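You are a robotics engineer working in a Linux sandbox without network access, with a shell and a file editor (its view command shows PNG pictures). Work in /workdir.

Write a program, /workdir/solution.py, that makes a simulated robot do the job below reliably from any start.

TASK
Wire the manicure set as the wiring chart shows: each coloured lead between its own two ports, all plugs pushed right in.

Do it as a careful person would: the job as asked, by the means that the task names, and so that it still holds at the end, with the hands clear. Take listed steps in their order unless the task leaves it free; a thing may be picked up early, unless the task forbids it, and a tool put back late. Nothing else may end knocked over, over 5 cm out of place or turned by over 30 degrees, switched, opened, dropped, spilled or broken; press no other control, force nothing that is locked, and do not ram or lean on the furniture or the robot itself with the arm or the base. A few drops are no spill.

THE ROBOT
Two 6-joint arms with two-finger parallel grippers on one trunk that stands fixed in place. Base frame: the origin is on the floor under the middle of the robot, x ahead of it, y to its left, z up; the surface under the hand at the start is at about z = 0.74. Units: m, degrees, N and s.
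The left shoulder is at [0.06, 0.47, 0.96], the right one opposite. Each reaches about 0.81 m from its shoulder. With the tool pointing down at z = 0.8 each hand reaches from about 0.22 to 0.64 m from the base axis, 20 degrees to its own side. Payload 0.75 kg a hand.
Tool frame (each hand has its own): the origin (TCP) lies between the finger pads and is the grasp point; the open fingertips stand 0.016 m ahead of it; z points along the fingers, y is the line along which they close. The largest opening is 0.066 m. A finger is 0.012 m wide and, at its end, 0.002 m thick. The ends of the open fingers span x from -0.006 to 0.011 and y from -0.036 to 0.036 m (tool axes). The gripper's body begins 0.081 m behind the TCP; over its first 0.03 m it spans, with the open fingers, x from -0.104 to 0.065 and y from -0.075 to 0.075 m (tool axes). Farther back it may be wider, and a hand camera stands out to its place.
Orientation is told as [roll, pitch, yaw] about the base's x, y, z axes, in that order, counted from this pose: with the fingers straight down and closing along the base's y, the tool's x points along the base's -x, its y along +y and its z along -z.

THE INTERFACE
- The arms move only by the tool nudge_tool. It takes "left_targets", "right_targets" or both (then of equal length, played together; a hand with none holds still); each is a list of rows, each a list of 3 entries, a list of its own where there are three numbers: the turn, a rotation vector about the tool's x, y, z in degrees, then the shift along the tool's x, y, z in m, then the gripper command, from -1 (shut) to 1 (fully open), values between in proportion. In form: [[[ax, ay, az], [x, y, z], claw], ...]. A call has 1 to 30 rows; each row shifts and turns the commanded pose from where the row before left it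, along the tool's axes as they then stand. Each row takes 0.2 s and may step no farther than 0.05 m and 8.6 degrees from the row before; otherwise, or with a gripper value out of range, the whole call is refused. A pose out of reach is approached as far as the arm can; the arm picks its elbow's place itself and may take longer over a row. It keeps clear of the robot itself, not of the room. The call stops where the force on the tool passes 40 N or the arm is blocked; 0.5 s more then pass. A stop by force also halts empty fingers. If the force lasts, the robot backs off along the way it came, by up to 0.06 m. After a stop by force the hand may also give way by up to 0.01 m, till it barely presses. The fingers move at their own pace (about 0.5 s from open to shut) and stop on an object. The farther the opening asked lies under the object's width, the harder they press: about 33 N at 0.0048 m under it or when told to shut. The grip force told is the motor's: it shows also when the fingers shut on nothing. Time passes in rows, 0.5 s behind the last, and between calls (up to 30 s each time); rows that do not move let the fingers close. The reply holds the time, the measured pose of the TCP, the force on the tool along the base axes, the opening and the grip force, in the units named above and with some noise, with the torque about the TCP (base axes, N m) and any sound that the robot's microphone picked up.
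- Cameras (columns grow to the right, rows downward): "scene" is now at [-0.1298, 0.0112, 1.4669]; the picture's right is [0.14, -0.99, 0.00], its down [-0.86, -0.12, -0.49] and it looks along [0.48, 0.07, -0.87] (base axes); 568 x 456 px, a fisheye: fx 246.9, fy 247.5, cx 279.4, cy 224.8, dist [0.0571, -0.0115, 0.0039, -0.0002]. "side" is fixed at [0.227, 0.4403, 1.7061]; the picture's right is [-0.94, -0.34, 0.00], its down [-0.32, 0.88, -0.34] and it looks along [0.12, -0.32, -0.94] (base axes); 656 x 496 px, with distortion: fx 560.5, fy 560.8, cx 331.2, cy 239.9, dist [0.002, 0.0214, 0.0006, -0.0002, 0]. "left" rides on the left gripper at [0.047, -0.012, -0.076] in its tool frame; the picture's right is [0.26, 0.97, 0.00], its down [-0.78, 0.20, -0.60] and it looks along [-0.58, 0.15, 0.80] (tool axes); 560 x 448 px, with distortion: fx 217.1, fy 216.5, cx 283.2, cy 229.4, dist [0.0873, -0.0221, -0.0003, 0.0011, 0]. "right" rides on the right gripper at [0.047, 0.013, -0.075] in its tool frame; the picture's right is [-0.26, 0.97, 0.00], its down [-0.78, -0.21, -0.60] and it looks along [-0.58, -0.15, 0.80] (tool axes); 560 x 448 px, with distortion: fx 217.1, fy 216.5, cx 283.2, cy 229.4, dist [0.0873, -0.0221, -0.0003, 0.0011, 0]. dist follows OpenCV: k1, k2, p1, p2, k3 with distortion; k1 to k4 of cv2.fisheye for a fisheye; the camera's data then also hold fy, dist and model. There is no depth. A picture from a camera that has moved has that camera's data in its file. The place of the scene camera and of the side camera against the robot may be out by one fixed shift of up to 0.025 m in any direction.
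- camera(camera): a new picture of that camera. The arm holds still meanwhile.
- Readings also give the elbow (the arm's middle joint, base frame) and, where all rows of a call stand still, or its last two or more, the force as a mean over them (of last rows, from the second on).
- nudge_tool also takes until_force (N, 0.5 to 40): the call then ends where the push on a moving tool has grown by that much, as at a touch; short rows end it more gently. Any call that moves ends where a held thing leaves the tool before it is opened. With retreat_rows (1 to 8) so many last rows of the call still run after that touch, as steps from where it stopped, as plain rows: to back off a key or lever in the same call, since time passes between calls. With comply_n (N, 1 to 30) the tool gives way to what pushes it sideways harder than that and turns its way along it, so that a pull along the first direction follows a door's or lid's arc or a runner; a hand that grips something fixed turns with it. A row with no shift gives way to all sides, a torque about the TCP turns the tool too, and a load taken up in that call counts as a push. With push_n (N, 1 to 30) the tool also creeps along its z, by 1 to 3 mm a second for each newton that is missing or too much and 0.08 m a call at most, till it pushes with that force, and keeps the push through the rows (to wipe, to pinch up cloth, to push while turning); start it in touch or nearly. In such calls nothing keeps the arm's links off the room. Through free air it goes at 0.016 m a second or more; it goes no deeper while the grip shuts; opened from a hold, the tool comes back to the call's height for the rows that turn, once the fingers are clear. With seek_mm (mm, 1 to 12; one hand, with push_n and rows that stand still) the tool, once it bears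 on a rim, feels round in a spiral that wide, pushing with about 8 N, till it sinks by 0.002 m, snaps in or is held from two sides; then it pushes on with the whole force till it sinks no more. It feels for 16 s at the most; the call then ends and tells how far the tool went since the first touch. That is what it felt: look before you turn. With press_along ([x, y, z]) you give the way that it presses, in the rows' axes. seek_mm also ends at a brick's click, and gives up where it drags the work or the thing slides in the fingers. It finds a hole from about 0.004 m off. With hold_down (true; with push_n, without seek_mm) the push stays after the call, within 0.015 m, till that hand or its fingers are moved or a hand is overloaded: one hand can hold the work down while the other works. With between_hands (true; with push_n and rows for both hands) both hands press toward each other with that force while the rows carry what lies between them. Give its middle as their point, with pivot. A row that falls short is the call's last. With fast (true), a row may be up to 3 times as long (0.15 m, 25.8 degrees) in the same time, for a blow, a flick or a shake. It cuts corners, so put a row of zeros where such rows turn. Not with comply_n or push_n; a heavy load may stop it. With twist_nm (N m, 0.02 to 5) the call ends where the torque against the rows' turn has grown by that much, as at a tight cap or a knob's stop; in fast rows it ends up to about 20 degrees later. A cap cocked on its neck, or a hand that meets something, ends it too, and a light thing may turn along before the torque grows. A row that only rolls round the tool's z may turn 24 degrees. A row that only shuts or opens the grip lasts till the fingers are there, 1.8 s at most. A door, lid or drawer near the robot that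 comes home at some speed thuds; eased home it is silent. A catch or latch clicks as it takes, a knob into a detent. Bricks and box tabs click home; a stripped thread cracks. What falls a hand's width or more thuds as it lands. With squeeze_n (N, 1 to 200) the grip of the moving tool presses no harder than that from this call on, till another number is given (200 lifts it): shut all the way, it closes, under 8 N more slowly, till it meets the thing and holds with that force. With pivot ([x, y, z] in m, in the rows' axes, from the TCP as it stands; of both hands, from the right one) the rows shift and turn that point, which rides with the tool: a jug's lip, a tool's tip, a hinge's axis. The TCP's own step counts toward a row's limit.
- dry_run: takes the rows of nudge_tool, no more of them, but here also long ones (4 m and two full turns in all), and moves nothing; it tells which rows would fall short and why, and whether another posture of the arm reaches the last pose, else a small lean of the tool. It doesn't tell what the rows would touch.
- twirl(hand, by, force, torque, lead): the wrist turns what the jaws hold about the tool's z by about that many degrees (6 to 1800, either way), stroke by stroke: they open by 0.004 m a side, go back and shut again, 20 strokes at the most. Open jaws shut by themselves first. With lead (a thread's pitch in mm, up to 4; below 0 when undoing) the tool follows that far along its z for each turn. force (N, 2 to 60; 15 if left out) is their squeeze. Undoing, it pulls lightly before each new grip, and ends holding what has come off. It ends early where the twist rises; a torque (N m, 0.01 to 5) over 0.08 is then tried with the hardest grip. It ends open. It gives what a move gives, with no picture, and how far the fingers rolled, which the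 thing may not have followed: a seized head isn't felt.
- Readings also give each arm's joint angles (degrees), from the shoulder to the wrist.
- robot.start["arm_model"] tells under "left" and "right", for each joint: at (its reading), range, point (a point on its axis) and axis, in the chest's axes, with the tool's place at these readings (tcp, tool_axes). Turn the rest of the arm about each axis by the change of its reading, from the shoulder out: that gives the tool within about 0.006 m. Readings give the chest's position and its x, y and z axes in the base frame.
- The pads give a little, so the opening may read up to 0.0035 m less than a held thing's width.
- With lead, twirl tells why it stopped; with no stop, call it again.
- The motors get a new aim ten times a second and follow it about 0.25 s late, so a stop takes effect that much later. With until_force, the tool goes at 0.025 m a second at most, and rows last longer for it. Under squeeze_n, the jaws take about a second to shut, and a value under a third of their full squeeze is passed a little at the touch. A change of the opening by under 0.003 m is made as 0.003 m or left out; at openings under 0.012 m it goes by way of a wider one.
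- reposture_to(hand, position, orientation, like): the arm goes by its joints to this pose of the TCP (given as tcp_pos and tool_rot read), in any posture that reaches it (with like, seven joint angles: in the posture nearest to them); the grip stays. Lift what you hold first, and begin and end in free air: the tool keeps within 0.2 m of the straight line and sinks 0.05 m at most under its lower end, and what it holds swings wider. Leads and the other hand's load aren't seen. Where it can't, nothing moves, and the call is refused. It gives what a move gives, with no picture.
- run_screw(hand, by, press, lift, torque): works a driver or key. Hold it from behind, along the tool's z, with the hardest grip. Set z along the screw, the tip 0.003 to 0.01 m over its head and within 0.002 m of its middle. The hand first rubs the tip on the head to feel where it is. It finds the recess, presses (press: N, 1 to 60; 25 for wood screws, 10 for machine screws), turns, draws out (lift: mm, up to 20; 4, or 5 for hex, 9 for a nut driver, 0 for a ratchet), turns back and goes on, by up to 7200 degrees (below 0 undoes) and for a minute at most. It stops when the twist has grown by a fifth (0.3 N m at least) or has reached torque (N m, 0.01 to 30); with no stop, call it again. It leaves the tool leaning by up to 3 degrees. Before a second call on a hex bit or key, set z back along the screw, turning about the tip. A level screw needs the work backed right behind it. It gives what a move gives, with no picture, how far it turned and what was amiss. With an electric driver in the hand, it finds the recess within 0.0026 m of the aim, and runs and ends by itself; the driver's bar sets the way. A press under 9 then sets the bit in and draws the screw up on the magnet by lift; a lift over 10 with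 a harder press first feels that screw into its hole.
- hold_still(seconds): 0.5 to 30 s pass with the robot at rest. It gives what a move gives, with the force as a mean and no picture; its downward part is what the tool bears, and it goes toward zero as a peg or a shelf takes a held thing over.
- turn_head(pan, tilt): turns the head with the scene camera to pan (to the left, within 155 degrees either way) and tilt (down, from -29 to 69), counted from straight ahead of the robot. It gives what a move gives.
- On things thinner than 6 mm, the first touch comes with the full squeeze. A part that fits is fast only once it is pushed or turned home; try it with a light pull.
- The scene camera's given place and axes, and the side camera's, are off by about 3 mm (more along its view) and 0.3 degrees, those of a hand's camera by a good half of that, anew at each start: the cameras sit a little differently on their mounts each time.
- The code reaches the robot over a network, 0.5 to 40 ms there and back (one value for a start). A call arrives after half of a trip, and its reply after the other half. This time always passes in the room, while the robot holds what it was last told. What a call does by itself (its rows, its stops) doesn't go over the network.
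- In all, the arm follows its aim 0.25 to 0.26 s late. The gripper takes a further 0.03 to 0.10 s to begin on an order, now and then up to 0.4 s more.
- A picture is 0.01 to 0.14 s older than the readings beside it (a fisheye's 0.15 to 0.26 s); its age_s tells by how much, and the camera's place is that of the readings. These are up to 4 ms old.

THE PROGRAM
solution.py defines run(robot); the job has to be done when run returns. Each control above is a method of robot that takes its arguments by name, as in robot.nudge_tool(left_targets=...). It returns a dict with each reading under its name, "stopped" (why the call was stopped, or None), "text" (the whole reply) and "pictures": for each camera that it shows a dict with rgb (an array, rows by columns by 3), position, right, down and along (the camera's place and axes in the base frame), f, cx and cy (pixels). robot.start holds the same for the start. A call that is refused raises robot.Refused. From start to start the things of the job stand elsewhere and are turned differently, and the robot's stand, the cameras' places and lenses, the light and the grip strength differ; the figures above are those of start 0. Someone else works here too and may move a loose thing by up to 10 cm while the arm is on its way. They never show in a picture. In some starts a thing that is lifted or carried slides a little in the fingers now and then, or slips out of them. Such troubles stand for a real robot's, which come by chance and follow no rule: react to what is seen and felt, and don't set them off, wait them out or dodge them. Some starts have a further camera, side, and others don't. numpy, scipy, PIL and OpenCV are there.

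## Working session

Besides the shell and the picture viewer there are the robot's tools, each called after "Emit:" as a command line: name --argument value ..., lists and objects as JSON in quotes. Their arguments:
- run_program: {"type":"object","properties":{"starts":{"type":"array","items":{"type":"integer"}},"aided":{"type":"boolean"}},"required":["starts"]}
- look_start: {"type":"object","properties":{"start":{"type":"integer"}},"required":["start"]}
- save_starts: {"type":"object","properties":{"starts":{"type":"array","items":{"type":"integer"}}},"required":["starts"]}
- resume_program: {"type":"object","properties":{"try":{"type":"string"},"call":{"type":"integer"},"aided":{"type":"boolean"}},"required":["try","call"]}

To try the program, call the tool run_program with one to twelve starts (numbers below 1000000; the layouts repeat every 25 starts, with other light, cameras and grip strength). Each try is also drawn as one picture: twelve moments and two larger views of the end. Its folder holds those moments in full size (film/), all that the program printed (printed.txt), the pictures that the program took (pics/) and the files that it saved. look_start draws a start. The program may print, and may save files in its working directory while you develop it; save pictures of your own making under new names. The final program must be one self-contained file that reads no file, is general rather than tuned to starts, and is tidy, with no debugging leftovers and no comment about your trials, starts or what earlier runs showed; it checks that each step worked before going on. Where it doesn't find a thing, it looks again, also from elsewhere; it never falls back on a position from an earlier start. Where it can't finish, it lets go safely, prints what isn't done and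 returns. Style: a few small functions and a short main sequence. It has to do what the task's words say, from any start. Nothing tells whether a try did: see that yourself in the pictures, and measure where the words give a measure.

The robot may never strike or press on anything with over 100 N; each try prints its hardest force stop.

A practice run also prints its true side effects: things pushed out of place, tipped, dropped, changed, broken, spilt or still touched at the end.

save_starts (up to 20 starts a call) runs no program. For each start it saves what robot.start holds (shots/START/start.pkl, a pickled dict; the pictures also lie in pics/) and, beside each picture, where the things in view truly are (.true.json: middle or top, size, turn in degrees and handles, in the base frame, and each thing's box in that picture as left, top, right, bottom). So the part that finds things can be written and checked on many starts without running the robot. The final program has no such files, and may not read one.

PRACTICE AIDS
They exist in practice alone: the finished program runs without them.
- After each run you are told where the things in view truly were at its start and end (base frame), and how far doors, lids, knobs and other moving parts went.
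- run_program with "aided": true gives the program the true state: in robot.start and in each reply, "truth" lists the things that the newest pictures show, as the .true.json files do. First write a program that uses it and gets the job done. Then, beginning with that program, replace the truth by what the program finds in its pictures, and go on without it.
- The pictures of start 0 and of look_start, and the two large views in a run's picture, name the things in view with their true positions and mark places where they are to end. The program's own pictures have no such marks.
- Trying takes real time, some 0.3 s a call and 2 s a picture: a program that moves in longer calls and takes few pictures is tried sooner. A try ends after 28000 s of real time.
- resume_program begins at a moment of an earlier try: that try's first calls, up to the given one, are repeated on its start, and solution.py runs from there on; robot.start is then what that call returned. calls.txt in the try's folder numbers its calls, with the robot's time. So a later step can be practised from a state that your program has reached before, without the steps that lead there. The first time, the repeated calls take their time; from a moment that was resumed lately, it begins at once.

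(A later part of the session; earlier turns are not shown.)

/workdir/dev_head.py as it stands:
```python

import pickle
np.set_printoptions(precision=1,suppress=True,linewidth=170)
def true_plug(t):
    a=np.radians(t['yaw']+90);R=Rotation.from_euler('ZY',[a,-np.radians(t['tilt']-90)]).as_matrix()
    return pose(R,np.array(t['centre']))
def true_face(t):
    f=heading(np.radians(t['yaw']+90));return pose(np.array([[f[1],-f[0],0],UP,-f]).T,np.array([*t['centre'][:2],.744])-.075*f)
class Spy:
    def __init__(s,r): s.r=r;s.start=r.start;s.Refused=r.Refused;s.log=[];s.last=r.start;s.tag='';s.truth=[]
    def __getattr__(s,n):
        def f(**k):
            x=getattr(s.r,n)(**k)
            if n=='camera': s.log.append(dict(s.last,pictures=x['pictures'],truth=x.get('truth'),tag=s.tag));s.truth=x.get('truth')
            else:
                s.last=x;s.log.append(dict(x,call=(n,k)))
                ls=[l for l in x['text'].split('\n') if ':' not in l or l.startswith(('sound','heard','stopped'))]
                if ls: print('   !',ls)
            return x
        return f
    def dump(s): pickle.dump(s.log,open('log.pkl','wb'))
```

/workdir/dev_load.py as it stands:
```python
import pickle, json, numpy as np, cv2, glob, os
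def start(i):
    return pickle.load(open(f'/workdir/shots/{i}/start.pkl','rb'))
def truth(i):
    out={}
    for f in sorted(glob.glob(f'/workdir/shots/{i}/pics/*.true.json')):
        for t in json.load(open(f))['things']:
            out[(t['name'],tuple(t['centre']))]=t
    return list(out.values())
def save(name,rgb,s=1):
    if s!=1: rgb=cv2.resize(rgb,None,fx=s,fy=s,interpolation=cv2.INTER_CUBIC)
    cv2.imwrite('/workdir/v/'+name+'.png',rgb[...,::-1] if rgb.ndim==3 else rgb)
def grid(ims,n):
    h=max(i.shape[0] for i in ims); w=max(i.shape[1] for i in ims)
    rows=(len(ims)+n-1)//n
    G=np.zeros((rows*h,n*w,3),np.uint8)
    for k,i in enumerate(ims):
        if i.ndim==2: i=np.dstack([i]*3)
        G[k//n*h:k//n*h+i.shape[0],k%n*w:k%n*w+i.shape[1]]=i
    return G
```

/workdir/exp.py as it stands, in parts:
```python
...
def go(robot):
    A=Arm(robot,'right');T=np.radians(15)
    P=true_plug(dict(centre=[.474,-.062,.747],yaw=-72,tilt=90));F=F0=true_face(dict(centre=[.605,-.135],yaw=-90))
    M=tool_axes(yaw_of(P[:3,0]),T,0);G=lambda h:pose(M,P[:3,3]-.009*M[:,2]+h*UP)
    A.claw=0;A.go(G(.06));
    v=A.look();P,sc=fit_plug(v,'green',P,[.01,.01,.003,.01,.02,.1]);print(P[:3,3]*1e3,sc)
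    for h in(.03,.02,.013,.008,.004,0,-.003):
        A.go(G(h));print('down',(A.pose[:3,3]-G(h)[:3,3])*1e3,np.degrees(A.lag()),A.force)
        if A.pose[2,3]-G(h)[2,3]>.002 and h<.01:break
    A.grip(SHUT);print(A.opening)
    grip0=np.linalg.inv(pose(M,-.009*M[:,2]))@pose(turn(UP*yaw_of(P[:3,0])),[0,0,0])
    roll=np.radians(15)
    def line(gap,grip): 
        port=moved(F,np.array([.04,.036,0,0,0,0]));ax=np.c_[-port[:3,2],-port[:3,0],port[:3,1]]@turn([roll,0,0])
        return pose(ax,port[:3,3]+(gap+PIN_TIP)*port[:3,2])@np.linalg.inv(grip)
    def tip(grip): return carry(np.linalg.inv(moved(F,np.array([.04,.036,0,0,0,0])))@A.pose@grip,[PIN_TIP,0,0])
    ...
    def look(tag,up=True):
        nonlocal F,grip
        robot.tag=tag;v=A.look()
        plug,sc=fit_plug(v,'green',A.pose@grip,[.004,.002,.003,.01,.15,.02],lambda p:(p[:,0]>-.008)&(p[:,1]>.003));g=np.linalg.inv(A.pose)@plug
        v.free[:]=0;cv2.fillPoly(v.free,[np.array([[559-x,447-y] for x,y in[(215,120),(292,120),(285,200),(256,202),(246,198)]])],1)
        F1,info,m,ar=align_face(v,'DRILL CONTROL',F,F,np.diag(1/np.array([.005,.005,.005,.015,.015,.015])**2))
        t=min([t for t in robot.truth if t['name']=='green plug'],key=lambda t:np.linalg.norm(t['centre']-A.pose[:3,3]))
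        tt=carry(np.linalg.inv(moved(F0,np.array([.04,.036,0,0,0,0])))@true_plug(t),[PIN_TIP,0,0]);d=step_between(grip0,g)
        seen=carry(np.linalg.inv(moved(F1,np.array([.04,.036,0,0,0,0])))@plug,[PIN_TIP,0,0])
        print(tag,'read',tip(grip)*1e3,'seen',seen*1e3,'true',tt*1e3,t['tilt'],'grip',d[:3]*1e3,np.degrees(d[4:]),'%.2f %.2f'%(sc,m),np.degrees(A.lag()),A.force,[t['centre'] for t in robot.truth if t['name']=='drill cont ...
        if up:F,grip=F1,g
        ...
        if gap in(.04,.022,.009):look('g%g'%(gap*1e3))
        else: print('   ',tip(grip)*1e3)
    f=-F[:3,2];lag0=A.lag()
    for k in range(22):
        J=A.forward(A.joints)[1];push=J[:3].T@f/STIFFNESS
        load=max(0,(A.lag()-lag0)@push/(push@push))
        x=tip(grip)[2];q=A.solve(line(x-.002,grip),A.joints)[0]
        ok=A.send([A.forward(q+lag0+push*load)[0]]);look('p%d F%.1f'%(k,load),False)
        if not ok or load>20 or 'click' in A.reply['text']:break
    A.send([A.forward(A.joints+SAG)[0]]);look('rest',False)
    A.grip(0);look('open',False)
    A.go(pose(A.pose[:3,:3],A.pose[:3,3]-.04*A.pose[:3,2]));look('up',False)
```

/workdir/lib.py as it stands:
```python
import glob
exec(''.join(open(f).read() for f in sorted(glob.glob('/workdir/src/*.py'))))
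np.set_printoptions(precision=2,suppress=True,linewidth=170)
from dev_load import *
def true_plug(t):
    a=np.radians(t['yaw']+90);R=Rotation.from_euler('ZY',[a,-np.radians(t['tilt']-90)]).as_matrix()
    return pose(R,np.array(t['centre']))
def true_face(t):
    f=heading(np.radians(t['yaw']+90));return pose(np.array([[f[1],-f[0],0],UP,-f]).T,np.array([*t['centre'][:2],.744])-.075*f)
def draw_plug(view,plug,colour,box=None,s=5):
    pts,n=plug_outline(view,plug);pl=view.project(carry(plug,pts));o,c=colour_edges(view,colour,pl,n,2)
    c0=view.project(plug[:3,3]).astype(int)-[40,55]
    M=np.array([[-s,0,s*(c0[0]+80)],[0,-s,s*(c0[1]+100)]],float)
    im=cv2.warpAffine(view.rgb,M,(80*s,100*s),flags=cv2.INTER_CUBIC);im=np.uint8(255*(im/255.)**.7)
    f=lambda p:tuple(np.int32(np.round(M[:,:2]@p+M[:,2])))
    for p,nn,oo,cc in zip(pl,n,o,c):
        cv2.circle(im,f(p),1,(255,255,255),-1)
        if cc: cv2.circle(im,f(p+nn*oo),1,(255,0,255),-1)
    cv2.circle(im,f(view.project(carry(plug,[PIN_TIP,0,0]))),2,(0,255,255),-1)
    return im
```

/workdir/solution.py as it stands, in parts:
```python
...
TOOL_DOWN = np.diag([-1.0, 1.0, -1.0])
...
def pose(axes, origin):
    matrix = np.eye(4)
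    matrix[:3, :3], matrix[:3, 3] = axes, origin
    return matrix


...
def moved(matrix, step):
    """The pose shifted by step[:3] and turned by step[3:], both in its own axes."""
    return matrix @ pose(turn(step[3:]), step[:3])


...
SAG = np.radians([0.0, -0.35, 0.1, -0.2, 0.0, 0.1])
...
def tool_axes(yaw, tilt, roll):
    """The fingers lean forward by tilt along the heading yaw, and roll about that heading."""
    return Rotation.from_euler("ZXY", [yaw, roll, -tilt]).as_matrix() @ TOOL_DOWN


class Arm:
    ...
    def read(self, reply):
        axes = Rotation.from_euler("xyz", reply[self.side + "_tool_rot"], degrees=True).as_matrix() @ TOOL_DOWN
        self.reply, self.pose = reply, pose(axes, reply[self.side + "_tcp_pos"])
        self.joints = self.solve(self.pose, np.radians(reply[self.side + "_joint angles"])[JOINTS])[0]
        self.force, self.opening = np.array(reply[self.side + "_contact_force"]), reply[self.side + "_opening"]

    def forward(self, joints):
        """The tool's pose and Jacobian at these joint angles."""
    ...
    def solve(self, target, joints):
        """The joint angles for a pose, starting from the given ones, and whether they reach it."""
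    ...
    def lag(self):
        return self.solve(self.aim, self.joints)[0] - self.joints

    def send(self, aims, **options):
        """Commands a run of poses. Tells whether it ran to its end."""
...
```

Emit:
run_program --starts '[9]' --aided true

```text
start 9: the program ran to its end; ended at 31 s after 55 calls; force stops 1, the hardest at 40 N; side effects: none; picture: runs/011_start9/film.png
truly, at the start (base frame, m): yellow lead middle [0.263, 0.284, 0.733]; yellow plug middle [0.385, 0.457, 0.747], turned -87.0 degrees; yellow plug middle [0.4, 0.122, 0.747], turned -88.0 degrees; blue lead middle [0.324, 0.305, 0.743]; blue plug middle [0.436, 0.325, 0.747], turned -118.0 degrees; blue plug middle [0.371, 0.201, 0.747], turned -118.0 degrees; green lead middle [0.363, -0.04, 0.743]; green plug middle [0.441, 0.042, 0.747], turned -72.0 degrees; green plug middle [0.474, -0.062, 0.747], turned -72.0 degrees; red lead middle [0.308, -0.273, 0.743]; red plug middle [0.367, -0.176, 0.747], turned -60.0 degrees; red plug middle [0.421, -0.272, 0.747], turned -60.0 degrees; drill control middle [0.605, -0.135, 0.79], turned -90.0 degrees; power hub middle [0.586, 0.073, 0.783], turned -89.0 degrees; dust extractor middle [0.605, 0.275, 0.784], turned -90.0 degrees; handpiece dock middle [0.598, -0.27, 0.848], turned -87.0 degrees
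truly, at the end (base frame, m): yellow lead middle [0.263, 0.284, 0.733]; yellow plug middle [0.385, 0.457, 0.747], turned -87.0 degrees; yellow plug middle [0.4, 0.122, 0.747], turned -88.0 degrees; blue lead middle [0.324, 0.305, 0.743]; blue plug middle [0.436, 0.325, 0.747], turned -118.0 degrees; blue plug middle [0.371, 0.201, 0.747], turned -118.0 degrees; green lead middle [0.394, -0.1, 0.75]; green plug middle [0.44, 0.036, 0.747], turned -45.0 degrees; green plug middle [0.512, -0.175, 0.779], turned -89.0 degrees; red lead middle [0.308, -0.273, 0.743]; red plug middle [0.367, -0.176, 0.747], turned -60.0 degrees; red plug middle [0.421, -0.272, 0.747], turned -60.0 degrees; drill control middle [0.606, -0.135, 0.791], turned -90.0 degrees; handpiece dock middle [0.598, -0.27, 0.848], turned -87.0 degrees; power hub middle [0.586, 0.073, 0.783], turned -89.0 degrees; dust extractor middle [0.605, 0.275, 0.784], turned -90.0 degrees
ead [-0.3  0.3 -2.8] seen [-0.4 -0.2 -4. ] true [ 0.8 -0.3 -3. ] 87 grip [-5.6  0.2 -2.1] [-2.5  0.4] 0.58 0.93 [-0.6  0.6 -0.7 -1.  -0.7  0.3] [-23.1  -9.3   4. ] [[0.605, -0.135, 0.79]]
p6 F5.9 read [-0.4  0.1 -3.9] seen [-0.5 -0.2 -5.2] true [ 0.8 -0.3 -4. ] 87 grip [-5.6  0.3 -1.8] [-2.7  0.4] 0.57 0.93 [-0.7  0.4 -0.5 -1.1 -0.9  0.3] [-21.9  -9.4   3.6] [[0.605, -0.135, 0.79]]
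p7 F6.7 read [-0.4  0.1 -4.1] seen [-0.5  0.2 -5.1] true [ 0.8 -0.3 -4. ] 87 grip [-5.5  0.3 -1.7] [-3.   0.5] 0.57 0.94 [-0.8  0.5 -0.8 -1.1 -0.8  0.3] [-21.3  -8.1   5.3] [[0.605, -0.135, 0.79]]
p8 F8.4 read [-0.4  0.1 -4.6] seen [-0.5  0.2 -5.7] true [ 0.8 -0.3 -5. ] 87 grip [-5.8  0.3 -1.7] [-3.   0.4] 0.58 0.94 [-0.9  0.3 -0.7 -1.1 -1.2  0.3] [-29.4 -12.5   3.9] [[0.605, -0.135, 0.79]]
p9 F9.7 read [-0.3  0.1 -5. ] seen [-0.5  0.4 -5.9] true [ 1.3 -0.3 -4.9] 87 grip [-5.5  0.2 -1.6] [-2.9  0.4] 0.57 0.93 [-1.   0.2 -0.8 -1.1 -1.3  0.1] [-17.8  -6.3   4.8] [[0.605, -0.135, 0.79]]
p10 F11.0 read [-0.1  0.1 -5.1] seen [-0.6  0.4 -6.1] true [ 1.3 -0.3 -4.9] 87 grip [-5.7  0.5 -1.5] [-2.6  0.4] 0.57 0.93 [-1.1  0.3 -1.1 -1.1 -1.1  0. ] [-27.2 -10.8   3.9] [[0.605, -0.135, 0.79]]
p11 F12.7 read [-0.2  0.1 -5.3] seen [-0.5  0.1 -6.4] true [ 1.3 -0.3 -4.9] 87 grip [-5.4  0.4 -1.8] [-2.9  0.4] 0.58 0.93 [-1.2  0.2 -1.  -1.2 -1.4  0.1] [-21.8  -6.6   1.9] [[0.605, -0.135, 0.791]]
p12 F14.2 read [-0.2  0.2 -6.3] seen [-0.5  0.2 -6.7] true [ 1.3 -0.3 -5.9] 87 grip [-5.8  0.2 -1.8] [-3.   0.3] 0.57 0.93 [-1.3  0.1 -1.1 -1.3 -1.3  0.1] [-29.1 -10.6   5.3] [[0.606, -0.135, 0.79]]
   ! ['stopped in row 1 (right hand): the force on the tool passed its limit at 40 N (the readings are from after the stop); the commanded pose is now the measured one']
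p13 F15.0 read [-0.5  0.1 -6.6] seen [-0.5 -0.3 -6.7] true [ 1.3 -0.7 -6.9] 86 grip [-5.5 -0.1 -2.1] [-2.4  0.1] 0.58 0.93 [0. 0. 0. 0. 0. 0.] [4.8 2.5 4.1] [[0.606, -0.135, 0.791]]
rest read [-0.4  0.2 -6.5] seen [-0.5  0.2 -6.7] true [ 1.3 -0.7 -6.9] 86 grip [-5.7 -0.1 -1.9] [-3.2  0.2] 0.57 0.92 [-0.  -0.3  0.  -0.2  0.  -0. ] [-2.4 -1.  -2. ] [[0.606, -0.135, 0.791]]
open read [-0.4  0.3 -6.6] seen [-0.3 -0.3 -5.8] true [-0.4  0.7 -5.9] 94 grip [-6.6 -1.  -3.7] [-6.4  1.6] 0.59 0.96 [-0.1 -0.3 -0.   0.1  0.2 -0.1] [10.7  5.7  0.1] [[0.606, -0.135, 0.791]]
up read [10.5 37.   1.1] seen [ 8.5 38.5 -0.8] true [-0.4  0.7 -5.9] 94 grip [-3.6  2.4 -2.9] [-8.7  0.3] 0.12 0.00 [-0.1 -1.4  0.4 -0.3  0.5  0.4] [14.5  8.9 -4.7] [[0.606, -0.135, 0.791]]
```

```bash
cd /workdir; head -32 runs/011_start9/printed.txt | cut -c1-260
```

```text
[477.3 -59.9 746.9] 0.025
down [ 1.   0.8 -0.6] [-0.1  0.5 -0.1 -0.2 -0.7  0.4] [-15.3 -15.7   3.3]
down [1.  1.6 2.8] [-0.2  0.7  0.5 -0.2 -0.4 -0.1] [3.8 5.5 4.5]
down [-1.1 -0.3 -0.7] [-0.2  0.9  0.1 -0.3 -0.  -0. ] [5.1 5.3 4.9]
down [-1.1 -1.  -2.4] [-0.2  0.7 -0.5 -0.3 -0.1 -0. ] [-14.4 -14.9   2.8]
down [-0.1 -0.6  0.2] [-0.1  0.7 -0.3 -0.6 -0.4  0.3] [-13.2 -13.4   4.5]
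down [1.6 0.6 3.9] [ 0.1  1.   0.8 -0.2 -0.7 -0. ] [ 0.  -1.1  8.6]
0.0126
    [ 0.1  1.1 50.9]
g40 read [ 0.  -0.7 40. ] seen [-1.2 -1.5 46. ] true [ 4. -5. 45.] 90 grip [-6.   0.4 -2.1] [-2.3  0.7] 0.54 0.25 [-0.2  0.7 -0.3 -0.9 -0.2  0.7] [-12.8  -9.    2.7] [[0.605, -0.135, 0.79]]
    [-0.6 -1.2 30.7]
g22 read [-0.9  0.2 22.7] seen [-1.5  1.3 22.2] true [ 3.4 -2.8 22. ] 88 grip [-5.8  0.4 -1.7] [-2.9  0.7] 0.58 0.29 [-0.2  0.7 -0.4 -1.  -0.   0.2] [-14.7  -8.3   2.1] [[0.605, -0.135, 0.79]]
    [-1.5 -0.8 15.9]
g9 read [ 1.  -0.1  8.6] seen [ 5.5 -3.1  8.4] true [ 6.4 -4.3  8. ] 87 grip [-5.6 -0.1 -1.7] [-3.4  0.8] 0.58 0.93 [-0.2  0.6 -0.4 -0.8  0.2  0.1] [-15.7  -7.5   2.2] [[0.605, -0.135, 0.79]]
    [-1.6 -0.3  6.3]
    [-1.7  0.8  3.1]
p0 F0.0 read [0.2 0.  1. ] seen [-0.2 -0.8 -0.4] true [ 0.8 -0.3  1. ] 87 grip [-5.6  0.5 -2.2] [-3.   0.7] 0.58 0.93 [-0.2  0.6 -0.3 -1.  -0.3  0.7] [-15.7  -8.1   2.7] [[0.605, -0.135, 0.79]]
p1 F0.0 read [-0.5  0.3 -0. ] seen [-0.3  0.  -1.3] true [ 0.8 -0.3  0. ] 87 grip [-5.5 -0.1 -1.9] [-3.3  0.6] 0.58 0.93 [-0.3  0.6 -0.3 -0.9 -0.5  0.5] [-18.4 -10.    4.4] [[0.605, -0.135, 0.79]]
p2 F0.8 read [-0.4  0.2 -0.7] seen [-0.3  0.  -2. ] true [ 0.8 -0.3 -1. ] 87 grip [-5.6  0.  -1.8] [-3.1  0.5] 0.57 0.94 [-0.4  0.7 -0.5 -1.  -0.3  0.5] [-14.5  -8.2   5.6] [[0.605, -0.135, 0.79]]
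p3 F2.2 read [-0.2  0.5 -1.7] seen [-0.3 -0.2 -3.1] true [ 0.8 -0.3 -2. ] 87 grip [-5.6  0.2 -2.2] [-2.8  0.5] 0.57 0.93 [-0.5  0.7 -0.7 -1.  -0.2  0.4] [-20.7  -9.5   3.4] [[0.605, -0.135, 0.79]]
p4 F3.2 read [-0.3  0.3 -2.6] seen [-0.5 -0.1 -3.6] true [ 0.8 -0.3 -3. ] 87 grip [-5.7  0.3 -2. ] [-2.5  0.5] 0.58 0.93 [-0.5  0.5 -0.4 -1.  -0.8  0.3] [-21.8 -10.8   4.5] [[0.605, -0.135, 0.79]]
p5 F4.2 read [-0.3  0.3 -2.8] seen [-0.4 -0.2 -4. ] true [ 0.8 -0.3 -3. ] 87 grip [-5.6  0.2 -2.1] [-2.5  0.4] 0.58 0.93 [-0.6  0.6 -0.7 -1.  -0.7  0.3] [-23.1  -9.3   4. ] [[0.605, -0.135, 0.79]]
p6 F5.9 read [-0.4  0.1 -3.9] seen [-0.5 -0.2 -5.2] true [ 0.8 -0.3 -4. ] 87 grip [-5.6  0.3 -1.8] [-2.7  0.4] 0.57 0.93 [-0.7  0.4 -0.5 -1.1 -0.9  0.3] [-21.9  -9.4   3.6] [[0.605, -0.135, 0.79]]
p7 F6.7 read [-0.4  0.1 -4.1] seen [-0.5  0.2 -5.1] true [ 0.8 -0.3 -4. ] 87 grip [-5.5  0.3 -1.7] [-3.   0.5] 0.57 0.94 [-0.8  0.5 -0.8 -1.1 -0.8  0.3] [-21.3  -8.1   5.3] [[0.605, -0.135, 0.79]]
p8 F8.4 read [-0.4  0.1 -4.6] seen [-0.5  0.2 -5.7] true [ 0.8 -0.3 -5. ] 87 grip [-5.8  0.3 -1.7] [-3.   0.4] 0.58 0.94 [-0.9  0.3 -0.7 -1.1 -1.2  0.3] [-29.4 -12.5   3.9] [[0.605, -0.135, 0.79]]
p9 F9.7 read [-0.3  0.1 -5. ] seen [-0.5  0.4 -5.9] true [ 1.3 -0.3 -4.9] 87 grip [-5.5  0.2 -1.6] [-2.9  0.4] 0.57 0.93 [-1.   0.2 -0.8 -1.1 -1.3  0.1] [-17.8  -6.3   4.8] [[0.605, -0.135, 0.79]]
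p10 F11.0 read [-0.1  0.1 -5.1] seen [-0.6  0.4 -6.1] true [ 1.3 -0.3 -4.9] 87 grip [-5.7  0.5 -1.5] [-2.6  0.4] 0.57 0.93 [-1.1  0.3 -1.1 -1.1 -1.1  0. ] [-27.2 -10.8   3.9] [[0.605, -0.135, 0.79]]
p11 F12.7 read [-0.2  0.1 -5.3] seen [-0.5  0.1 -6.4] true [ 1.3 -0.3 -4.9] 87 grip [-5.4  0.4 -1.8] [-2.9  0.4] 0.58 0.93 [-1.2  0.2 -1.  -1.2 -1.4  0.1] [-21.8  -6.6   1.9] [[0.605, -0.135, 0.791]]
p12 F14.2 read [-0.2  0.2 -6.3] seen [-0.5  0.2 -6.7] true [ 1.3 -0.3 -5.9] 87 grip [-5.8  0.2 -1.8] [-3.   0.3] 0.57 0.93 [-1.3  0.1 -1.1 -1.3 -1.3  0.1] [-29.1 -10.6   5.3] [[0.606, -0.135, 0.79]]
   ! ['stopped in row 1 (right hand): the force on the tool passed its limit at 40 N (the readings are from after the stop); the commanded pose is now the measured one']
p13 F15.0 read [-0.5  0.1 -6.6] seen [-0.5 -0.3 -6.7] true [ 1.3 -0.7 -6.9] 86 grip [-5.5 -0.1 -2.1] [-2.4  0.1] 0.58 0.93 [0. 0. 0. 0. 0. 0.] [4.8 2.5 4.1] [[0.606, -0.135, 0.791]]
rest read [-0.4  0.2 -6.5] seen [-0.5  0.2 -6.7] true [ 1.3 -0.7 -6.9] 86 grip [-5.7 -0.1 -1.9] [-3.2  0.2] 0.57 0.92 [-0.  -0.3  0.  -0.2  0.  -0. ] [-2.4 -1.  -2. ] [[0.606, -0.135, 0.791]]
```

```bash
cd /workdir; python - <<'E'
s=open('exp.py').read()
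s=s.replace("    A.claw=0;A.go(G(.06));","""    A.read(robot.reposture_to(hand='right',position=[.4,-.15,.92],orientation=[0,0,0]));A.aim=pose(TOOL_DOWN,[.4,-.15,.92]);print(A.reply['text'][-300:],np.degrees(A.lag()))
    A.go(pose(tool_axes(0,T,.26),[.49,-.17,.86]));q=A.joints
    for j,d in enumerate((.1,.5,.3,.2,.2,.1)):
        o=[]
        for sg in(1,-1):
            A.send([A.forward(q+SAG+sg*np.radians(d)*np.eye(6)[j])[0]]*3);o.append(np.r_[A.reply['right_mean force'],A.reply['right_wrist_torque'],np.degrees(A.lag())])
        c=(o[0]-o[1])/(o[0][6+j]-o[1][6+j]);J=A.forward(q)[1]
        with np.printoptions(precision=2): print(j,c[:6],'JT',-J.T@c[:6]*57.3,'mid',(o[0]+o[1])[:3]/2,np.degrees(A.joints-q))
    A.claw=0;A.go(G(.06));""")
s=s.replace("[.01,.01,.003,.01,.02,.1]);print","[.01,.01,.003,.01,.02,.1]);P=true_plug(dict(centre=[.474,-.062,.747],yaw=-72,tilt=90));print")
s=s.replace("if not ok or load>20 or 'click' in A.reply['text']:break","""if not ok or load>7 or 'click' in A.reply['text']:break
    for load in(12,16,20,25,30,35):
        x=tip(grip)[2];q=A.solve(line(x,grip),A.joints)[0]
        ok=A.send([A.forward(q+lag0*[1,0,1,1,1,1]+push*load)[0]]*3);look('P F%.1f'%(load),False);print(A.reply.get('right_mean force'))
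        if 'click' in A.reply['text']:break""")
s=s.replace("'read',tip(grip)*1e3,","").replace("'grip',d[:3]*1e3,np.degrees(d[4:]),","").replace(";print('down',(A.pose[:3,3]-G(h)[:3,3])*1e3,np.degrees(A.lag()),A.force)","")
open('exp.py','w').write(s)
E
cat src/*.py dev_head.py exp.py > solution.py
```

```text
(no output)
```

Emit:
run_program --starts '[9]' --aided true

```text
start 9: the program ran to its end; ended at 48 s after 65 calls; force stops 2, the hardest at 40 N; side effects: none; picture: runs/012_start9/film.png
truly, at the start (base frame, m): yellow lead middle [0.263, 0.284, 0.733]; yellow plug middle [0.385, 0.457, 0.747], turned -87.0 degrees; yellow plug middle [0.4, 0.122, 0.747], turned -88.0 degrees; blue lead middle [0.324, 0.305, 0.743]; blue plug middle [0.436, 0.325, 0.747], turned -118.0 degrees; blue plug middle [0.371, 0.201, 0.747], turned -118.0 degrees; green lead middle [0.363, -0.04, 0.743]; green plug middle [0.441, 0.042, 0.747], turned -72.0 degrees; green plug middle [0.474, -0.062, 0.747], turned -72.0 degrees; red lead middle [0.308, -0.273, 0.743]; red plug middle [0.367, -0.176, 0.747], turned -60.0 degrees; red plug middle [0.421, -0.272, 0.747], turned -60.0 degrees; drill control middle [0.605, -0.135, 0.79], turned -90.0 degrees; power hub middle [0.586, 0.073, 0.783], turned -89.0 degrees; dust extractor middle [0.605, 0.275, 0.784], turned -90.0 degrees; handpiece dock middle [0.598, -0.27, 0.848], turned -87.0 degrees
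truly, at the end (base frame, m): yellow lead middle [0.263, 0.284, 0.733]; yellow plug middle [0.385, 0.457, 0.747], turned -87.0 degrees; yellow plug middle [0.4, 0.122, 0.747], turned -88.0 degrees; blue lead middle [0.324, 0.305, 0.743]; blue plug middle [0.436, 0.325, 0.747], turned -118.0 degrees; blue plug middle [0.371, 0.201, 0.747], turned -118.0 degrees; green lead middle [0.392, -0.106, 0.746]; green plug middle [0.441, 0.034, 0.747], turned -37.0 degrees; green plug middle [0.504, -0.198, 0.747], turned -107.0 degrees; red lead middle [0.308, -0.273, 0.743]; red plug middle [0.367, -0.176, 0.747], turned -60.0 degrees; red plug middle [0.421, -0.272, 0.747], turned -60.0 degrees; drill control middle [0.606, -0.135, 0.791], turned -90.0 degrees; handpiece dock middle [0.598, -0.27, 0.848], turned -87.0 degrees; power hub middle [0.586, 0.073, 0.783], turned -89.0 degrees; dust extractor middle [0.605, 0.275, 0.784], turned -90.0 degrees
3  0. ] 87 0.56 0.91 [-0.1 -0.3 -0.9 -0.5  0.3  0.8] [-16.6  -7.9   3.4] [[0.605, -0.135, 0.79]]
p1 F0.4 seen [ 3.7 -4.1 -0.3] true [ 4.  -4.3  0. ] 87 0.55 0.91 [-0.2 -0.4 -1.  -0.5  0.1  0.7] [-20.5 -10.1   3. ] [[0.605, -0.135, 0.79]]
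p2 F2.2 seen [ 3.6 -4.  -0.2] true [ 4.  -4.3  0. ] 87 0.57 0.91 [-0.3 -0.5 -0.9 -0.5 -0.4  0.6] [-20.5 -10.1   3.6] [[0.605, -0.135, 0.79]]
p3 F4.1 seen [ 3.6 -3.7 -0.1] true [ 4.  -4.3  0. ] 87 0.57 0.92 [-0.5 -0.6 -1.  -0.6 -0.4  0.6] [-17.2  -6.1   4.8] [[0.605, -0.135, 0.79]]
p4 F5.9 seen [ 3.6 -4.3 -0.4] true [ 4.  -4.7  0.1] 86 0.57 0.92 [-0.6 -0.7 -0.9 -0.6 -0.9  0.1] [-18.8  -6.9   3.7] [[0.605, -0.135, 0.79]]
p5 F7.6 seen [ 3.7 -4.3 -0.5] true [ 4.  -4.7  0.1] 86 0.57 0.92 [-0.7 -0.8 -1.  -0.7 -0.9  0.3] [-24.2 -10.6   3.6] [[0.605, -0.135, 0.79]]
P F12.0 seen [ 3.8 -4.2 -0.5] true [ 4.4 -4.7  0.1] 86 0.56 0.92 [-0.9 -0.8 -0.8 -0.6 -1.3 -0.1] [-12.5  -3.5   6.4] [[0.605, -0.135, 0.79]]
[-13.7, -3.14, 6.02]
P F16.0 seen [ 3.6 -3.9 -0.5] true [ 4.4 -4.3 -1. ] 87 0.56 0.93 [-1.2 -0.9 -1.1 -0.5 -1.5 -0.3] [-24.   -6.9   3.4] [[0.605, -0.135, 0.791]]
[-23.98, -7.96, 4.7]
P F20.0 seen [ 3.5 -3.8 -0.6] true [ 4.4 -4.3 -1. ] 87 0.57 0.92 [-1.4 -1.  -1.4 -0.7 -1.6 -0.1] [-27.2  -7.9   4.6] [[0.606, -0.135, 0.791]]
[-26.28, -7.21, 4.11]
   ! ['stopped in row 3 (right hand): the force on the tool passed its limit at 40 N (the readings are from after the stop); the commanded pose is now the measured one']
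P F25.0 seen [ 3.  -4.3 -0.5] true [ 4.4 -5.1 -0.9] 85 0.58 0.93 [0. 0. 0. 0. 0. 0.] [8.1 5.4 1.6] [[0.606, -0.135, 0.791]]
[-38.52, -11.31, 2.05]
P F30.0 seen [-0.5 -1.2 -1.4] true [ 5.4 -4.8 -0.7] 81 0.56 0.07 [-1.9 -1.1 -2.1 -0.7 -1.9 -0. ] [-31.9  -7.8  -1.9] [[0.606, -0.135, 0.791]]
[-30.51, -6.6, -1.7]
   ! ['stopped in row 3 (right hand): the force on the tool passed its limit at 40 N (the readings are from after the stop); the commanded pose is now the measured one']
P F35.0 seen [-0.7  4.9 -9.8] true [ 7.5 -4.5 -0.5] 64 0.12 0.15 [0. 0. 0. 0. 0. 0.] [ 6.4  3.6 -0.6] [[0.606, -0.135, 0.791]]
[-36.69, -9.84, -1.85]
rest seen [-0.2  5.7 -9.9] true [ 7.5 -4.5 -0.5] 64 0.12 0.17 [-0.  -0.3  0.  -0.   0.1  0.1] [ 0.   1.2 -2.3] [[0.606, -0.135, 0.791]]
open seen [  1.1   7.6 -12.6] true [ 30. -33.   3.] 90 0.00 0.17 [-0.  -0.3  0.  -0.   0.1  0.1] [-2.  -0.5 -2.2] [[0.606, -0.135, 0.791]]
up seen [12.1 43.3 -4.3] true [ 30. -33.   3.] 90 0.00 0.00 [-0.1 -1.6  0.5 -0.3  0.5  0.5] [14.4  9.6 -5.7] [[0.606, -0.135, 0.791]]
```

```bash
cd /workdir; head -34 runs/012_start9/printed.txt | cut -c1-220
```

```text
[-0.21, 0.32, -0.03]
right_opening: 0.0659
right_gripper_force: 0.0
right_joint angles: [43.5, 27.3, 0.0, 81.9, 0.0, 73.5, 43.4]
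right_elbow: [0.1982, -0.339, 1.199]
chest position: [-0.0001, -0.0002, 0.9599]
chest axes: [[1.0, 0.0, 0.0], [0.0, 1.0, 0.0], [0.0, 0.0, 1.0]]
head pan, tilt: [9.6, 42.2] [-0.2 -2.5  0.3 -0.  -0.5 -0.3]
0 [11.88  4.08 11.65 -1.56  2.06  0.18] JT [ 92.29 275.94 306.89  25.11  29.13   4.13] mid [3.79 1.72 4.59] [ 0.03  0.07  0.28 -0.24 -0.1   0.13]
1 [ 0.   -0.26  5.34  0.   -0.04 -0.01] JT [  6.81 159.47  97.23  -0.62  20.5   -0.01] mid [0.99 0.26 1.56] [ 0.01  0.38  0.47 -0.39  0.09  0.22]
2 [24.09 14.32  4.07  0.18 -0.14  0.06] JT [ 58.11 313.63 642.49  -3.42 330.53   2.65] mid [1.87 1.26 1.72] [ 0.04  0.42  0.38 -0.1  -0.05  0.22]
3 [-17.52 -11.03  -5.46   1.96  -2.27  -0.57] JT [   2.59 -125.13 -340.48  -28.75  -73.    -27.66] mid [3.57 2.65 1.09] [ 0.05  0.45  0.49 -0.7  -0.12  0.45]
4 [ 4.68 -1.08 -0.91  0.39 -0.27 -0.2 ] JT [117.16  19.67  74.1   10.03  60.74 -12.45] mid [-5.29 -3.4   0.32] [ 0.01  0.45  0.4   0.05 -0.   -0.  ]
5 [-6.89 -5.25  1.31 -0.33  0.    0.38] JT [ -11.49  -27.23 -157.88   31.08  -99.45   25.2 ] mid [-0.84  0.45  1.61] [ 0.    0.47  0.39  0.05 -0.01 -0.01]
[474. -62. 747.] 0.10833333333333334
0.0126
    [  3.8 -10.8  55.7]
g40 seen [ 0.1 -0.6 38.8] true [ 5. -5. 38.] 90 0.56 0.20 [ 0.  -0.3 -0.8 -0.5  0.1  0.6] [-13.6  -8.7   3.1] [[0.605, -0.135, 0.79]]
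    [-1.   0.  30.7]
g22 seen [-0.8  0.6 21.8] true [ 4.  -3.8 21. ] 88 0.57 0.27 [-0.2 -0.2 -1.1  0.1  0.6 -0.5] [-14.6  -8.4   2.5] [[0.605, -0.135, 0.79]]
    [ 0.4  0.  14. ]
g9 seen [-0.6 -0.3  9.7] true [ 5.  -4.3  9. ] 87 0.57 0.25 [-0.2 -0.3 -0.8  0.4  0.2 -0.4] [-15.8  -8.    1.8] [[0.605, -0.135, 0.79]]
    [ 0.4 -0.7  5.3]
    [-0.2 -0.1  1.7]
p0 F0.0 seen [ 4.  -3.2  0.1] true [ 4.  -3.3  0. ] 87 0.56 0.91 [-0.1 -0.3 -0.9 -0.5  0.3  0.8] [-16.6  -7.9   3.4] [[0.605, -0.135, 0.79]]
p1 F0.4 seen [ 3.7 -4.1 -0.3] true [ 4.  -4.3  0. ] 87 0.55 0.91 [-0.2 -0.4 -1.  -0.5  0.1  0.7] [-20.5 -10.1   3. ] [[0.605, -0.135, 0.79]]
p2 F2.2 seen [ 3.6 -4.  -0.2] true [ 4.  -4.3  0. ] 87 0.57 0.91 [-0.3 -0.5 -0.9 -0.5 -0.4  0.6] [-20.5 -10.1   3.6] [[0.605, -0.135, 0.79]]
p3 F4.1 seen [ 3.6 -3.7 -0.1] true [ 4.  -4.3  0. ] 87 0.57 0.92 [-0.5 -0.6 -1.  -0.6 -0.4  0.6] [-17.2  -6.1   4.8] [[0.605, -0.135, 0.79]]
p4 F5.9 seen [ 3.6 -4.3 -0.4] true [ 4.  -4.7  0.1] 86 0.57 0.92 [-0.6 -0.7 -0.9 -0.6 -0.9  0.1] [-18.8  -6.9   3.7] [[0.605, -0.135, 0.79]]
p5 F7.6 seen [ 3.7 -4.3 -0.5] true [ 4.  -4.7  0.1] 86 0.57 0.92 [-0.7 -0.8 -1.  -0.7 -0.9  0.3] [-24.2 -10.6   3.6] [[0.605, -0.135, 0.79]]
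P F12.0 seen [ 3.8 -4.2 -0.5] true [ 4.4 -4.7  0.1] 86 0.56 0.92 [-0.9 -0.8 -0.8 -0.6 -1.3 -0.1] [-12.5  -3.5   6.4] [[0.605, -0.135, 0.79]]
[-13.7, -3.14, 6.02]
P F16.0 seen [ 3.6 -3.9 -0.5] true [ 4.4 -4.3 -1. ] 87 0.56 0.93 [-1.2 -0.9 -1.1 -0.5 -1.5 -0.3] [-24.   -6.9   3.4] [[0.605, -0.135, 0.791]]
[-23.98, -7.96, 4.7]
```

```bash
cd /workdir; cp exp.py exp_ins.py; cat > exp.py <<'E'
def run(robot):
    robot=Spy(robot);rng=np.random.default_rng(0);out=[]
    A=Arm(robot,'right');T=np.radians(15)
    for pi,(p,roll) in enumerate((([.47,-.17,.88],.26),([.36,-.35,.88],0))):
        A.go(pose(tool_axes(0,T,roll),p))
        A.send([moved(A.aim,np.array([.03,0,0,0,0,0]))],until_force=.5);print(A.reply['text'][-330:])
        q=A.joints
        def rec(kind,j=0): out.append((pi,kind,j,A.joints,A.lag(),A.force,A.reply['right_wrist_torque'],A.reply.get('right_mean force'),A.forward(A.joints)[1]))
        for k in range(40):
            A.send([A.forward(q+np.radians([0,-.3,0,0,0,0])+rng.uniform(-1,1,6)*np.radians([.15,.6,.35,.2,.25,.15]))[0]]*3);rec('r')
        for k in list(range(1,11))+list(range(9,-11,-1))+list(range(-9,1)):
            A.send([A.forward(q+np.radians([.15,.3,-.3,.2,.2,.2])*k)[0]]);rec('s',k)
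    pickle.dump(out,open('id.pkl','wb'))
E
cat src/*.py dev_head.py exp.py > solution.py
```

```text
(no output)
```

Emit:
run_program --starts '[9]' --aided true

```text
start 9: the program ran to its end; ended at 153 s after 164 calls; force stops 0; side effects: none; picture: runs/013_start9/film.png
truly, at the start (base frame, m): yellow lead middle [0.263, 0.284, 0.733]; yellow plug middle [0.385, 0.457, 0.747], turned -87.0 degrees; yellow plug middle [0.4, 0.122, 0.747], turned -88.0 degrees; blue lead middle [0.324, 0.305, 0.743]; blue plug middle [0.436, 0.325, 0.747], turned -118.0 degrees; blue plug middle [0.371, 0.201, 0.747], turned -118.0 degrees; green lead middle [0.363, -0.04, 0.743]; green plug middle [0.441, 0.042, 0.747], turned -72.0 degrees; green plug middle [0.474, -0.062, 0.747], turned -72.0 degrees; red lead middle [0.308, -0.273, 0.743]; red plug middle [0.367, -0.176, 0.747], turned -60.0 degrees; red plug middle [0.421, -0.272, 0.747], turned -60.0 degrees; drill control middle [0.605, -0.135, 0.79], turned -90.0 degrees; power hub middle [0.586, 0.073, 0.783], turned -89.0 degrees; dust extractor middle [0.605, 0.275, 0.784], turned -90.0 degrees; handpiece dock middle [0.598, -0.27, 0.848], turned -87.0 degrees
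truly, at the end (base frame, m): yellow lead middle [0.263, 0.284, 0.733]; yellow plug middle [0.385, 0.457, 0.747], turned -87.0 degrees; yellow plug middle [0.4, 0.122, 0.747], turned -88.0 degrees; blue lead middle [0.324, 0.305, 0.743]; blue plug middle [0.436, 0.325, 0.747], turned -118.0 degrees; blue plug middle [0.371, 0.201, 0.747], turned -118.0 degrees; green lead middle [0.363, -0.04, 0.743]; green plug middle [0.441, 0.042, 0.747], turned -72.0 degrees; green plug middle [0.474, -0.062, 0.747], turned -72.0 degrees; red lead middle [0.308, -0.273, 0.743]; red plug middle [0.367, -0.176, 0.747], turned -60.0 degrees; red plug middle [0.421, -0.272, 0.747], turned -60.0 degrees; handpiece dock middle [0.598, -0.27, 0.848], turned -87.0 degrees; drill control middle [0.605, -0.135, 0.79], turned -90.0 degrees; dust extractor middle [0.605, 0.275, 0.784], turned -90.0 degrees; power hub middle [0.586, 0.073, 0.783], turned -89.0 degrees
   ! ["stopped in row 1 (right hand): the force on the tool changed by as much as was asked; the commanded pose now lies on the row's line, as far along as the tool got"]
 the tool's z of: [140.0, -210.0]
chest position: [-0.0001, -0.0002, 0.9599]
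chest axes: [[1.0, 0.0, 0.0], [0.0, 1.0, 0.0], [0.0, 0.0, 1.0]]
head pan, tilt: [9.6, 42.2]
stopped in row 1 (right hand): the force on the tool changed by as much as was asked; the commanded pose now lies on the row's line, as far along as the tool got
   ! ["stopped in row 1 (right hand): the force on the tool changed by as much as was asked; the commanded pose now lies on the row's line, as far along as the tool got"]
 the tool's z of: [140.0, -200.0]
chest position: [-0.0001, -0.0002, 0.9599]
chest axes: [[1.0, 0.0, 0.0], [0.0, 1.0, 0.0], [0.0, 0.0, 1.0]]
head pan, tilt: [9.6, 42.2]
stopped in row 1 (right hand): the force on the tool changed by as much as was asked; the commanded pose now lies on the row's line, as far along as the tool got
```

```bash
cd /workdir; cat > t7.py <<'E'
from lib import *
D=pickle.load(open('runs/013_start9/id.pkl','rb'))
np.set_printoptions(precision=1)
for pi in(0,1):
    R=[d for d in D if d[0]==pi]
    X=np.array([np.r_[d[4],1] for d in R]);Y=np.array([-d[8].T@np.r_[d[5],d[6]] for d in R]);W=np.array([np.r_[d[5],d[6]] for d in R])
    A=np.linalg.lstsq(X,Y,rcond=None)[0];print('tau on lag\n',A.T,'res',(Y-X@A).std(0))
    A=np.linalg.lstsq(X,W,rcond=None)[0];print('force per deg\n',(A.T/[57.3,57.3,57.3,57.3,57.3,57.3,1])[:3],'res',(W-X@A).std(0))
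S=[d for d in D if d[0]==0 and d[1]=='s']
with np.printoptions(precision=2):
  for d in S[:32]: print(d[2],np.degrees(d[3]-S[0][3]),np.degrees(d[4]),d[5])
E
python t7.py
```

```text
tau on lag
 [[ 116.   -15.6   21.    41.6   21.1  -16.6   -0.1]
 [ -99.3   60.   242.7  -26.1  159.7  -35.1   -1.1]
 [-189.9 -114.3  457.9  -69.5  369.5  -93.8   -1.5]
 [  28.1    2.6  -12.5    9.2  -12.1    2.5    0. ]
 [ -61.2  -82.8  214.6  -26.4  181.9  -39.7   -0.6]
 [  -1.5    2.    -2.3    0.7   -3.9    4.3   -0. ]] res [0.3 0.6 1.3 0.1 0.6 0. ]
force per deg
 [[-4.7 -8.2 15.6 -2.  13.9 -4.1 -2.3]
 [-7.9 -5.4 10.7 -2.9  9.5 -2.3 -1.5]
 [-3.5  3.4  5.7 -0.8  3.2 -1.  -1.7]] res [2.9 2.1 1.1 0.1 0.2 0. ]
tau on lag
 [[ 69.7   2.8 -23.8  33.4  -9.  -16.1   0.4]
 [-22.1  58.8 175.5   5.6  65.  -10.2  -0.4]
 [-41.4 -88.3 405.7  37.3 187.4 -21.8  -1.3]
 [ 37.7  -3.2  12.2  16.1   3.4  -3.7   0. ]
 [-29.3 -69.  161.5   7.2 100.4  -7.8  -0.6]
 [ 10.5   0.4  -0.9   0.9  -1.7   0.8  -0. ]] res [0.2 0.4 1.1 0.1 0.4 0.1]
force per deg
 [[ 0.8 -7.3 12.6  2.6  6.5 -1.  -2.4]
 [-4.5 -3.1  6.5 -1.1  3.2  0.4 -2.2]
 [-0.5  4.9  6.8  0.5  0.7 -0.3 -0.7]] res [2.3 1.4 1.4 0.1 0.2 0. ]
1 [0. 0. 0. 0. 0. 0.] [ 0.2   0.5   0.03 -0.04 -0.01  0.15] [-7.7 -6.1 -0.4]
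2 [ 0.07 -0.03 -0.03  0.69  0.13 -0.16] [ 0.28  0.83 -0.24 -0.53  0.06  0.51] [-14.8 -10.   -0.6]
3 [ 0.2   0.35 -0.49  0.78  0.51 -0.11] [ 0.3   0.76 -0.08 -0.42 -0.12  0.66] [-13.7 -10.   -0.9]
4 [ 0.56  0.62 -0.78  0.62  0.57  0.47] [ 0.09  0.79 -0.09 -0.06  0.02  0.28] [-12.7  -9.6  -1.5]
5 [ 0.6   0.95 -1.02  0.6   0.82  0.6 ] [ 0.2   0.75 -0.15  0.16 -0.03  0.35] [-13.2 -10.5   0. ]
6 [ 0.71  1.28 -1.28  1.09  0.92  0.93] [ 0.24  0.72 -0.19 -0.13  0.07  0.22] [-13.   -9.9  -1.2]
7 [ 1.    1.53 -1.59  1.06  1.25  1.32] [ 0.1   0.78 -0.18  0.1  -0.06  0.03] [-13.5 -10.3  -0.1]
8 [ 1.08  1.77 -1.88  1.73  1.36  1.19] [ 0.17  0.84 -0.18 -0.37  0.03  0.35] [-14.8 -10.4  -1.6]
9 [ 1.03  2.16 -2.36  1.92  1.75  1.  ] [ 0.37  0.74 -0.01 -0.36 -0.16  0.75] [-14.  -10.3  -1. ]
10 [ 1.32  2.38 -2.54  1.9   1.83  1.43] [ 0.23  0.82 -0.13 -0.14 -0.04  0.51] [-14.3 -10.2  -1.4]
9 [ 1.32  2.47 -2.75  1.89  2.09  1.39] [ 0.08  0.43  0.38 -0.33 -0.5   0.36] [-4.6 -2.7  1.2]
8 [ 1.23  2.53 -2.76  1.77  1.75  1.41] [ 0.02  0.07  0.69 -0.41 -0.36  0.14] [7.4 6.2 3.2]
7 [ 1.09  2.51 -2.78  1.07  1.88  1.52] [ 0.01 -0.2   1.01  0.09 -0.69 -0.17] [9.9 6.8 1.9]
6 [ 1.03  2.51 -2.5   1.02  1.8   1.4 ] [-0.07 -0.51  1.03 -0.07 -0.81 -0.26] [10.9  8.6  0.9]
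5 [ 0.87  2.48 -2.12  0.81  1.51  1.36] [-0.07 -0.78  0.95 -0.06 -0.72 -0.41] [13.7  8.7  0.2]
4 [ 0.58  2.49 -1.96  1.18  1.35  0.21] [ 0.07 -1.09  1.09 -0.62 -0.76  0.54] [14.   9.5 -0.8]
3 [ 0.54  2.49 -1.55  0.52  1.01  0.27] [-0.04 -1.38  0.98 -0.16 -0.62  0.28] [15.2 11.3 -2.5]
2 [ 0.36  2.19 -1.28  0.55  1.05  0.18] [-0.01 -1.38  1.01 -0.4  -0.86  0.17] [14.  10.3 -3.4]
1 [ 0.19  1.75 -0.62  0.38  0.25  0.08] [ 0.01 -1.25  0.66 -0.42 -0.26  0.07] [15.4 10.7 -2.5]
0 [ 0.11  1.48 -0.38  0.25  0.11  0.04] [-0.06 -1.28  0.71 -0.49 -0.32 -0.1 ] [14.7 11.4 -2. ]
-1 [ 0.11  1.24 -0.26 -0.22  0.13 -0.16] [-0.21 -1.33  0.89 -0.22 -0.54 -0.09] [15.  11.9 -3. ]
-2 [-0.27  0.98 -0.02 -0.06 -0.05 -0.69] [ 0.02 -1.38  0.95 -0.58 -0.56  0.24] [14.9 11.3 -1.9]
-3 [-0.26  0.76  0.08 -0.81 -0.02 -0.4 ] [-0.13 -1.46  1.15 -0.03 -0.79 -0.26] [15.6 10.  -1.9]
-4 [-0.42  0.33  0.52 -0.84 -0.32 -0.6 ] [-0.12 -1.33  1.01 -0.2  -0.7  -0.25] [14.4 10.8 -2.4]
-5 [-0.62  0.01  0.81 -0.77 -0.48 -0.89] [-0.07 -1.3   1.02 -0.47 -0.73 -0.16] [15.4 10.8 -3.5]
-6 [-0.84 -0.3   1.05 -1.03 -0.59 -1.36] [-0.01 -1.3   1.08 -0.41 -0.82  0.11] [15.4 11.2 -2. ]
-7 [-0.97 -0.62  1.29 -1.13 -0.67 -1.45] [-0.03 -1.28  1.14 -0.51 -0.94  0.  ] [15.6 11.4 -3. ]
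-8 [-0.99 -0.92  1.7  -1.71 -0.8  -1.39] [-0.15 -1.28  1.03 -0.13 -1.01 -0.26] [15.  11.3 -1.6]
-9 [-1.25 -1.26  2.14 -1.62 -1.17 -1.88] [-0.04 -1.24  0.89 -0.43 -0.84  0.03] [15.  10.7 -1.7]
-10 [-1.48 -1.8   2.92 -1.54 -2.05 -2.31] [ 0.04 -0.99  0.41 -0.7  -0.16  0.26] [14.5 10.5 -2. ]
-9 [-1.46 -1.82  2.95 -1.61 -2.07 -2.14] [ 0.16 -0.68  0.08 -0.43  0.06  0.29] [ 5.8  4.6 -4.7]
-8 [-1.43 -1.81  2.9  -1.45 -1.65 -2.14] [ 0.28 -0.39 -0.17 -0.4  -0.16  0.49] [-7.1 -4.8 -5.9]
```

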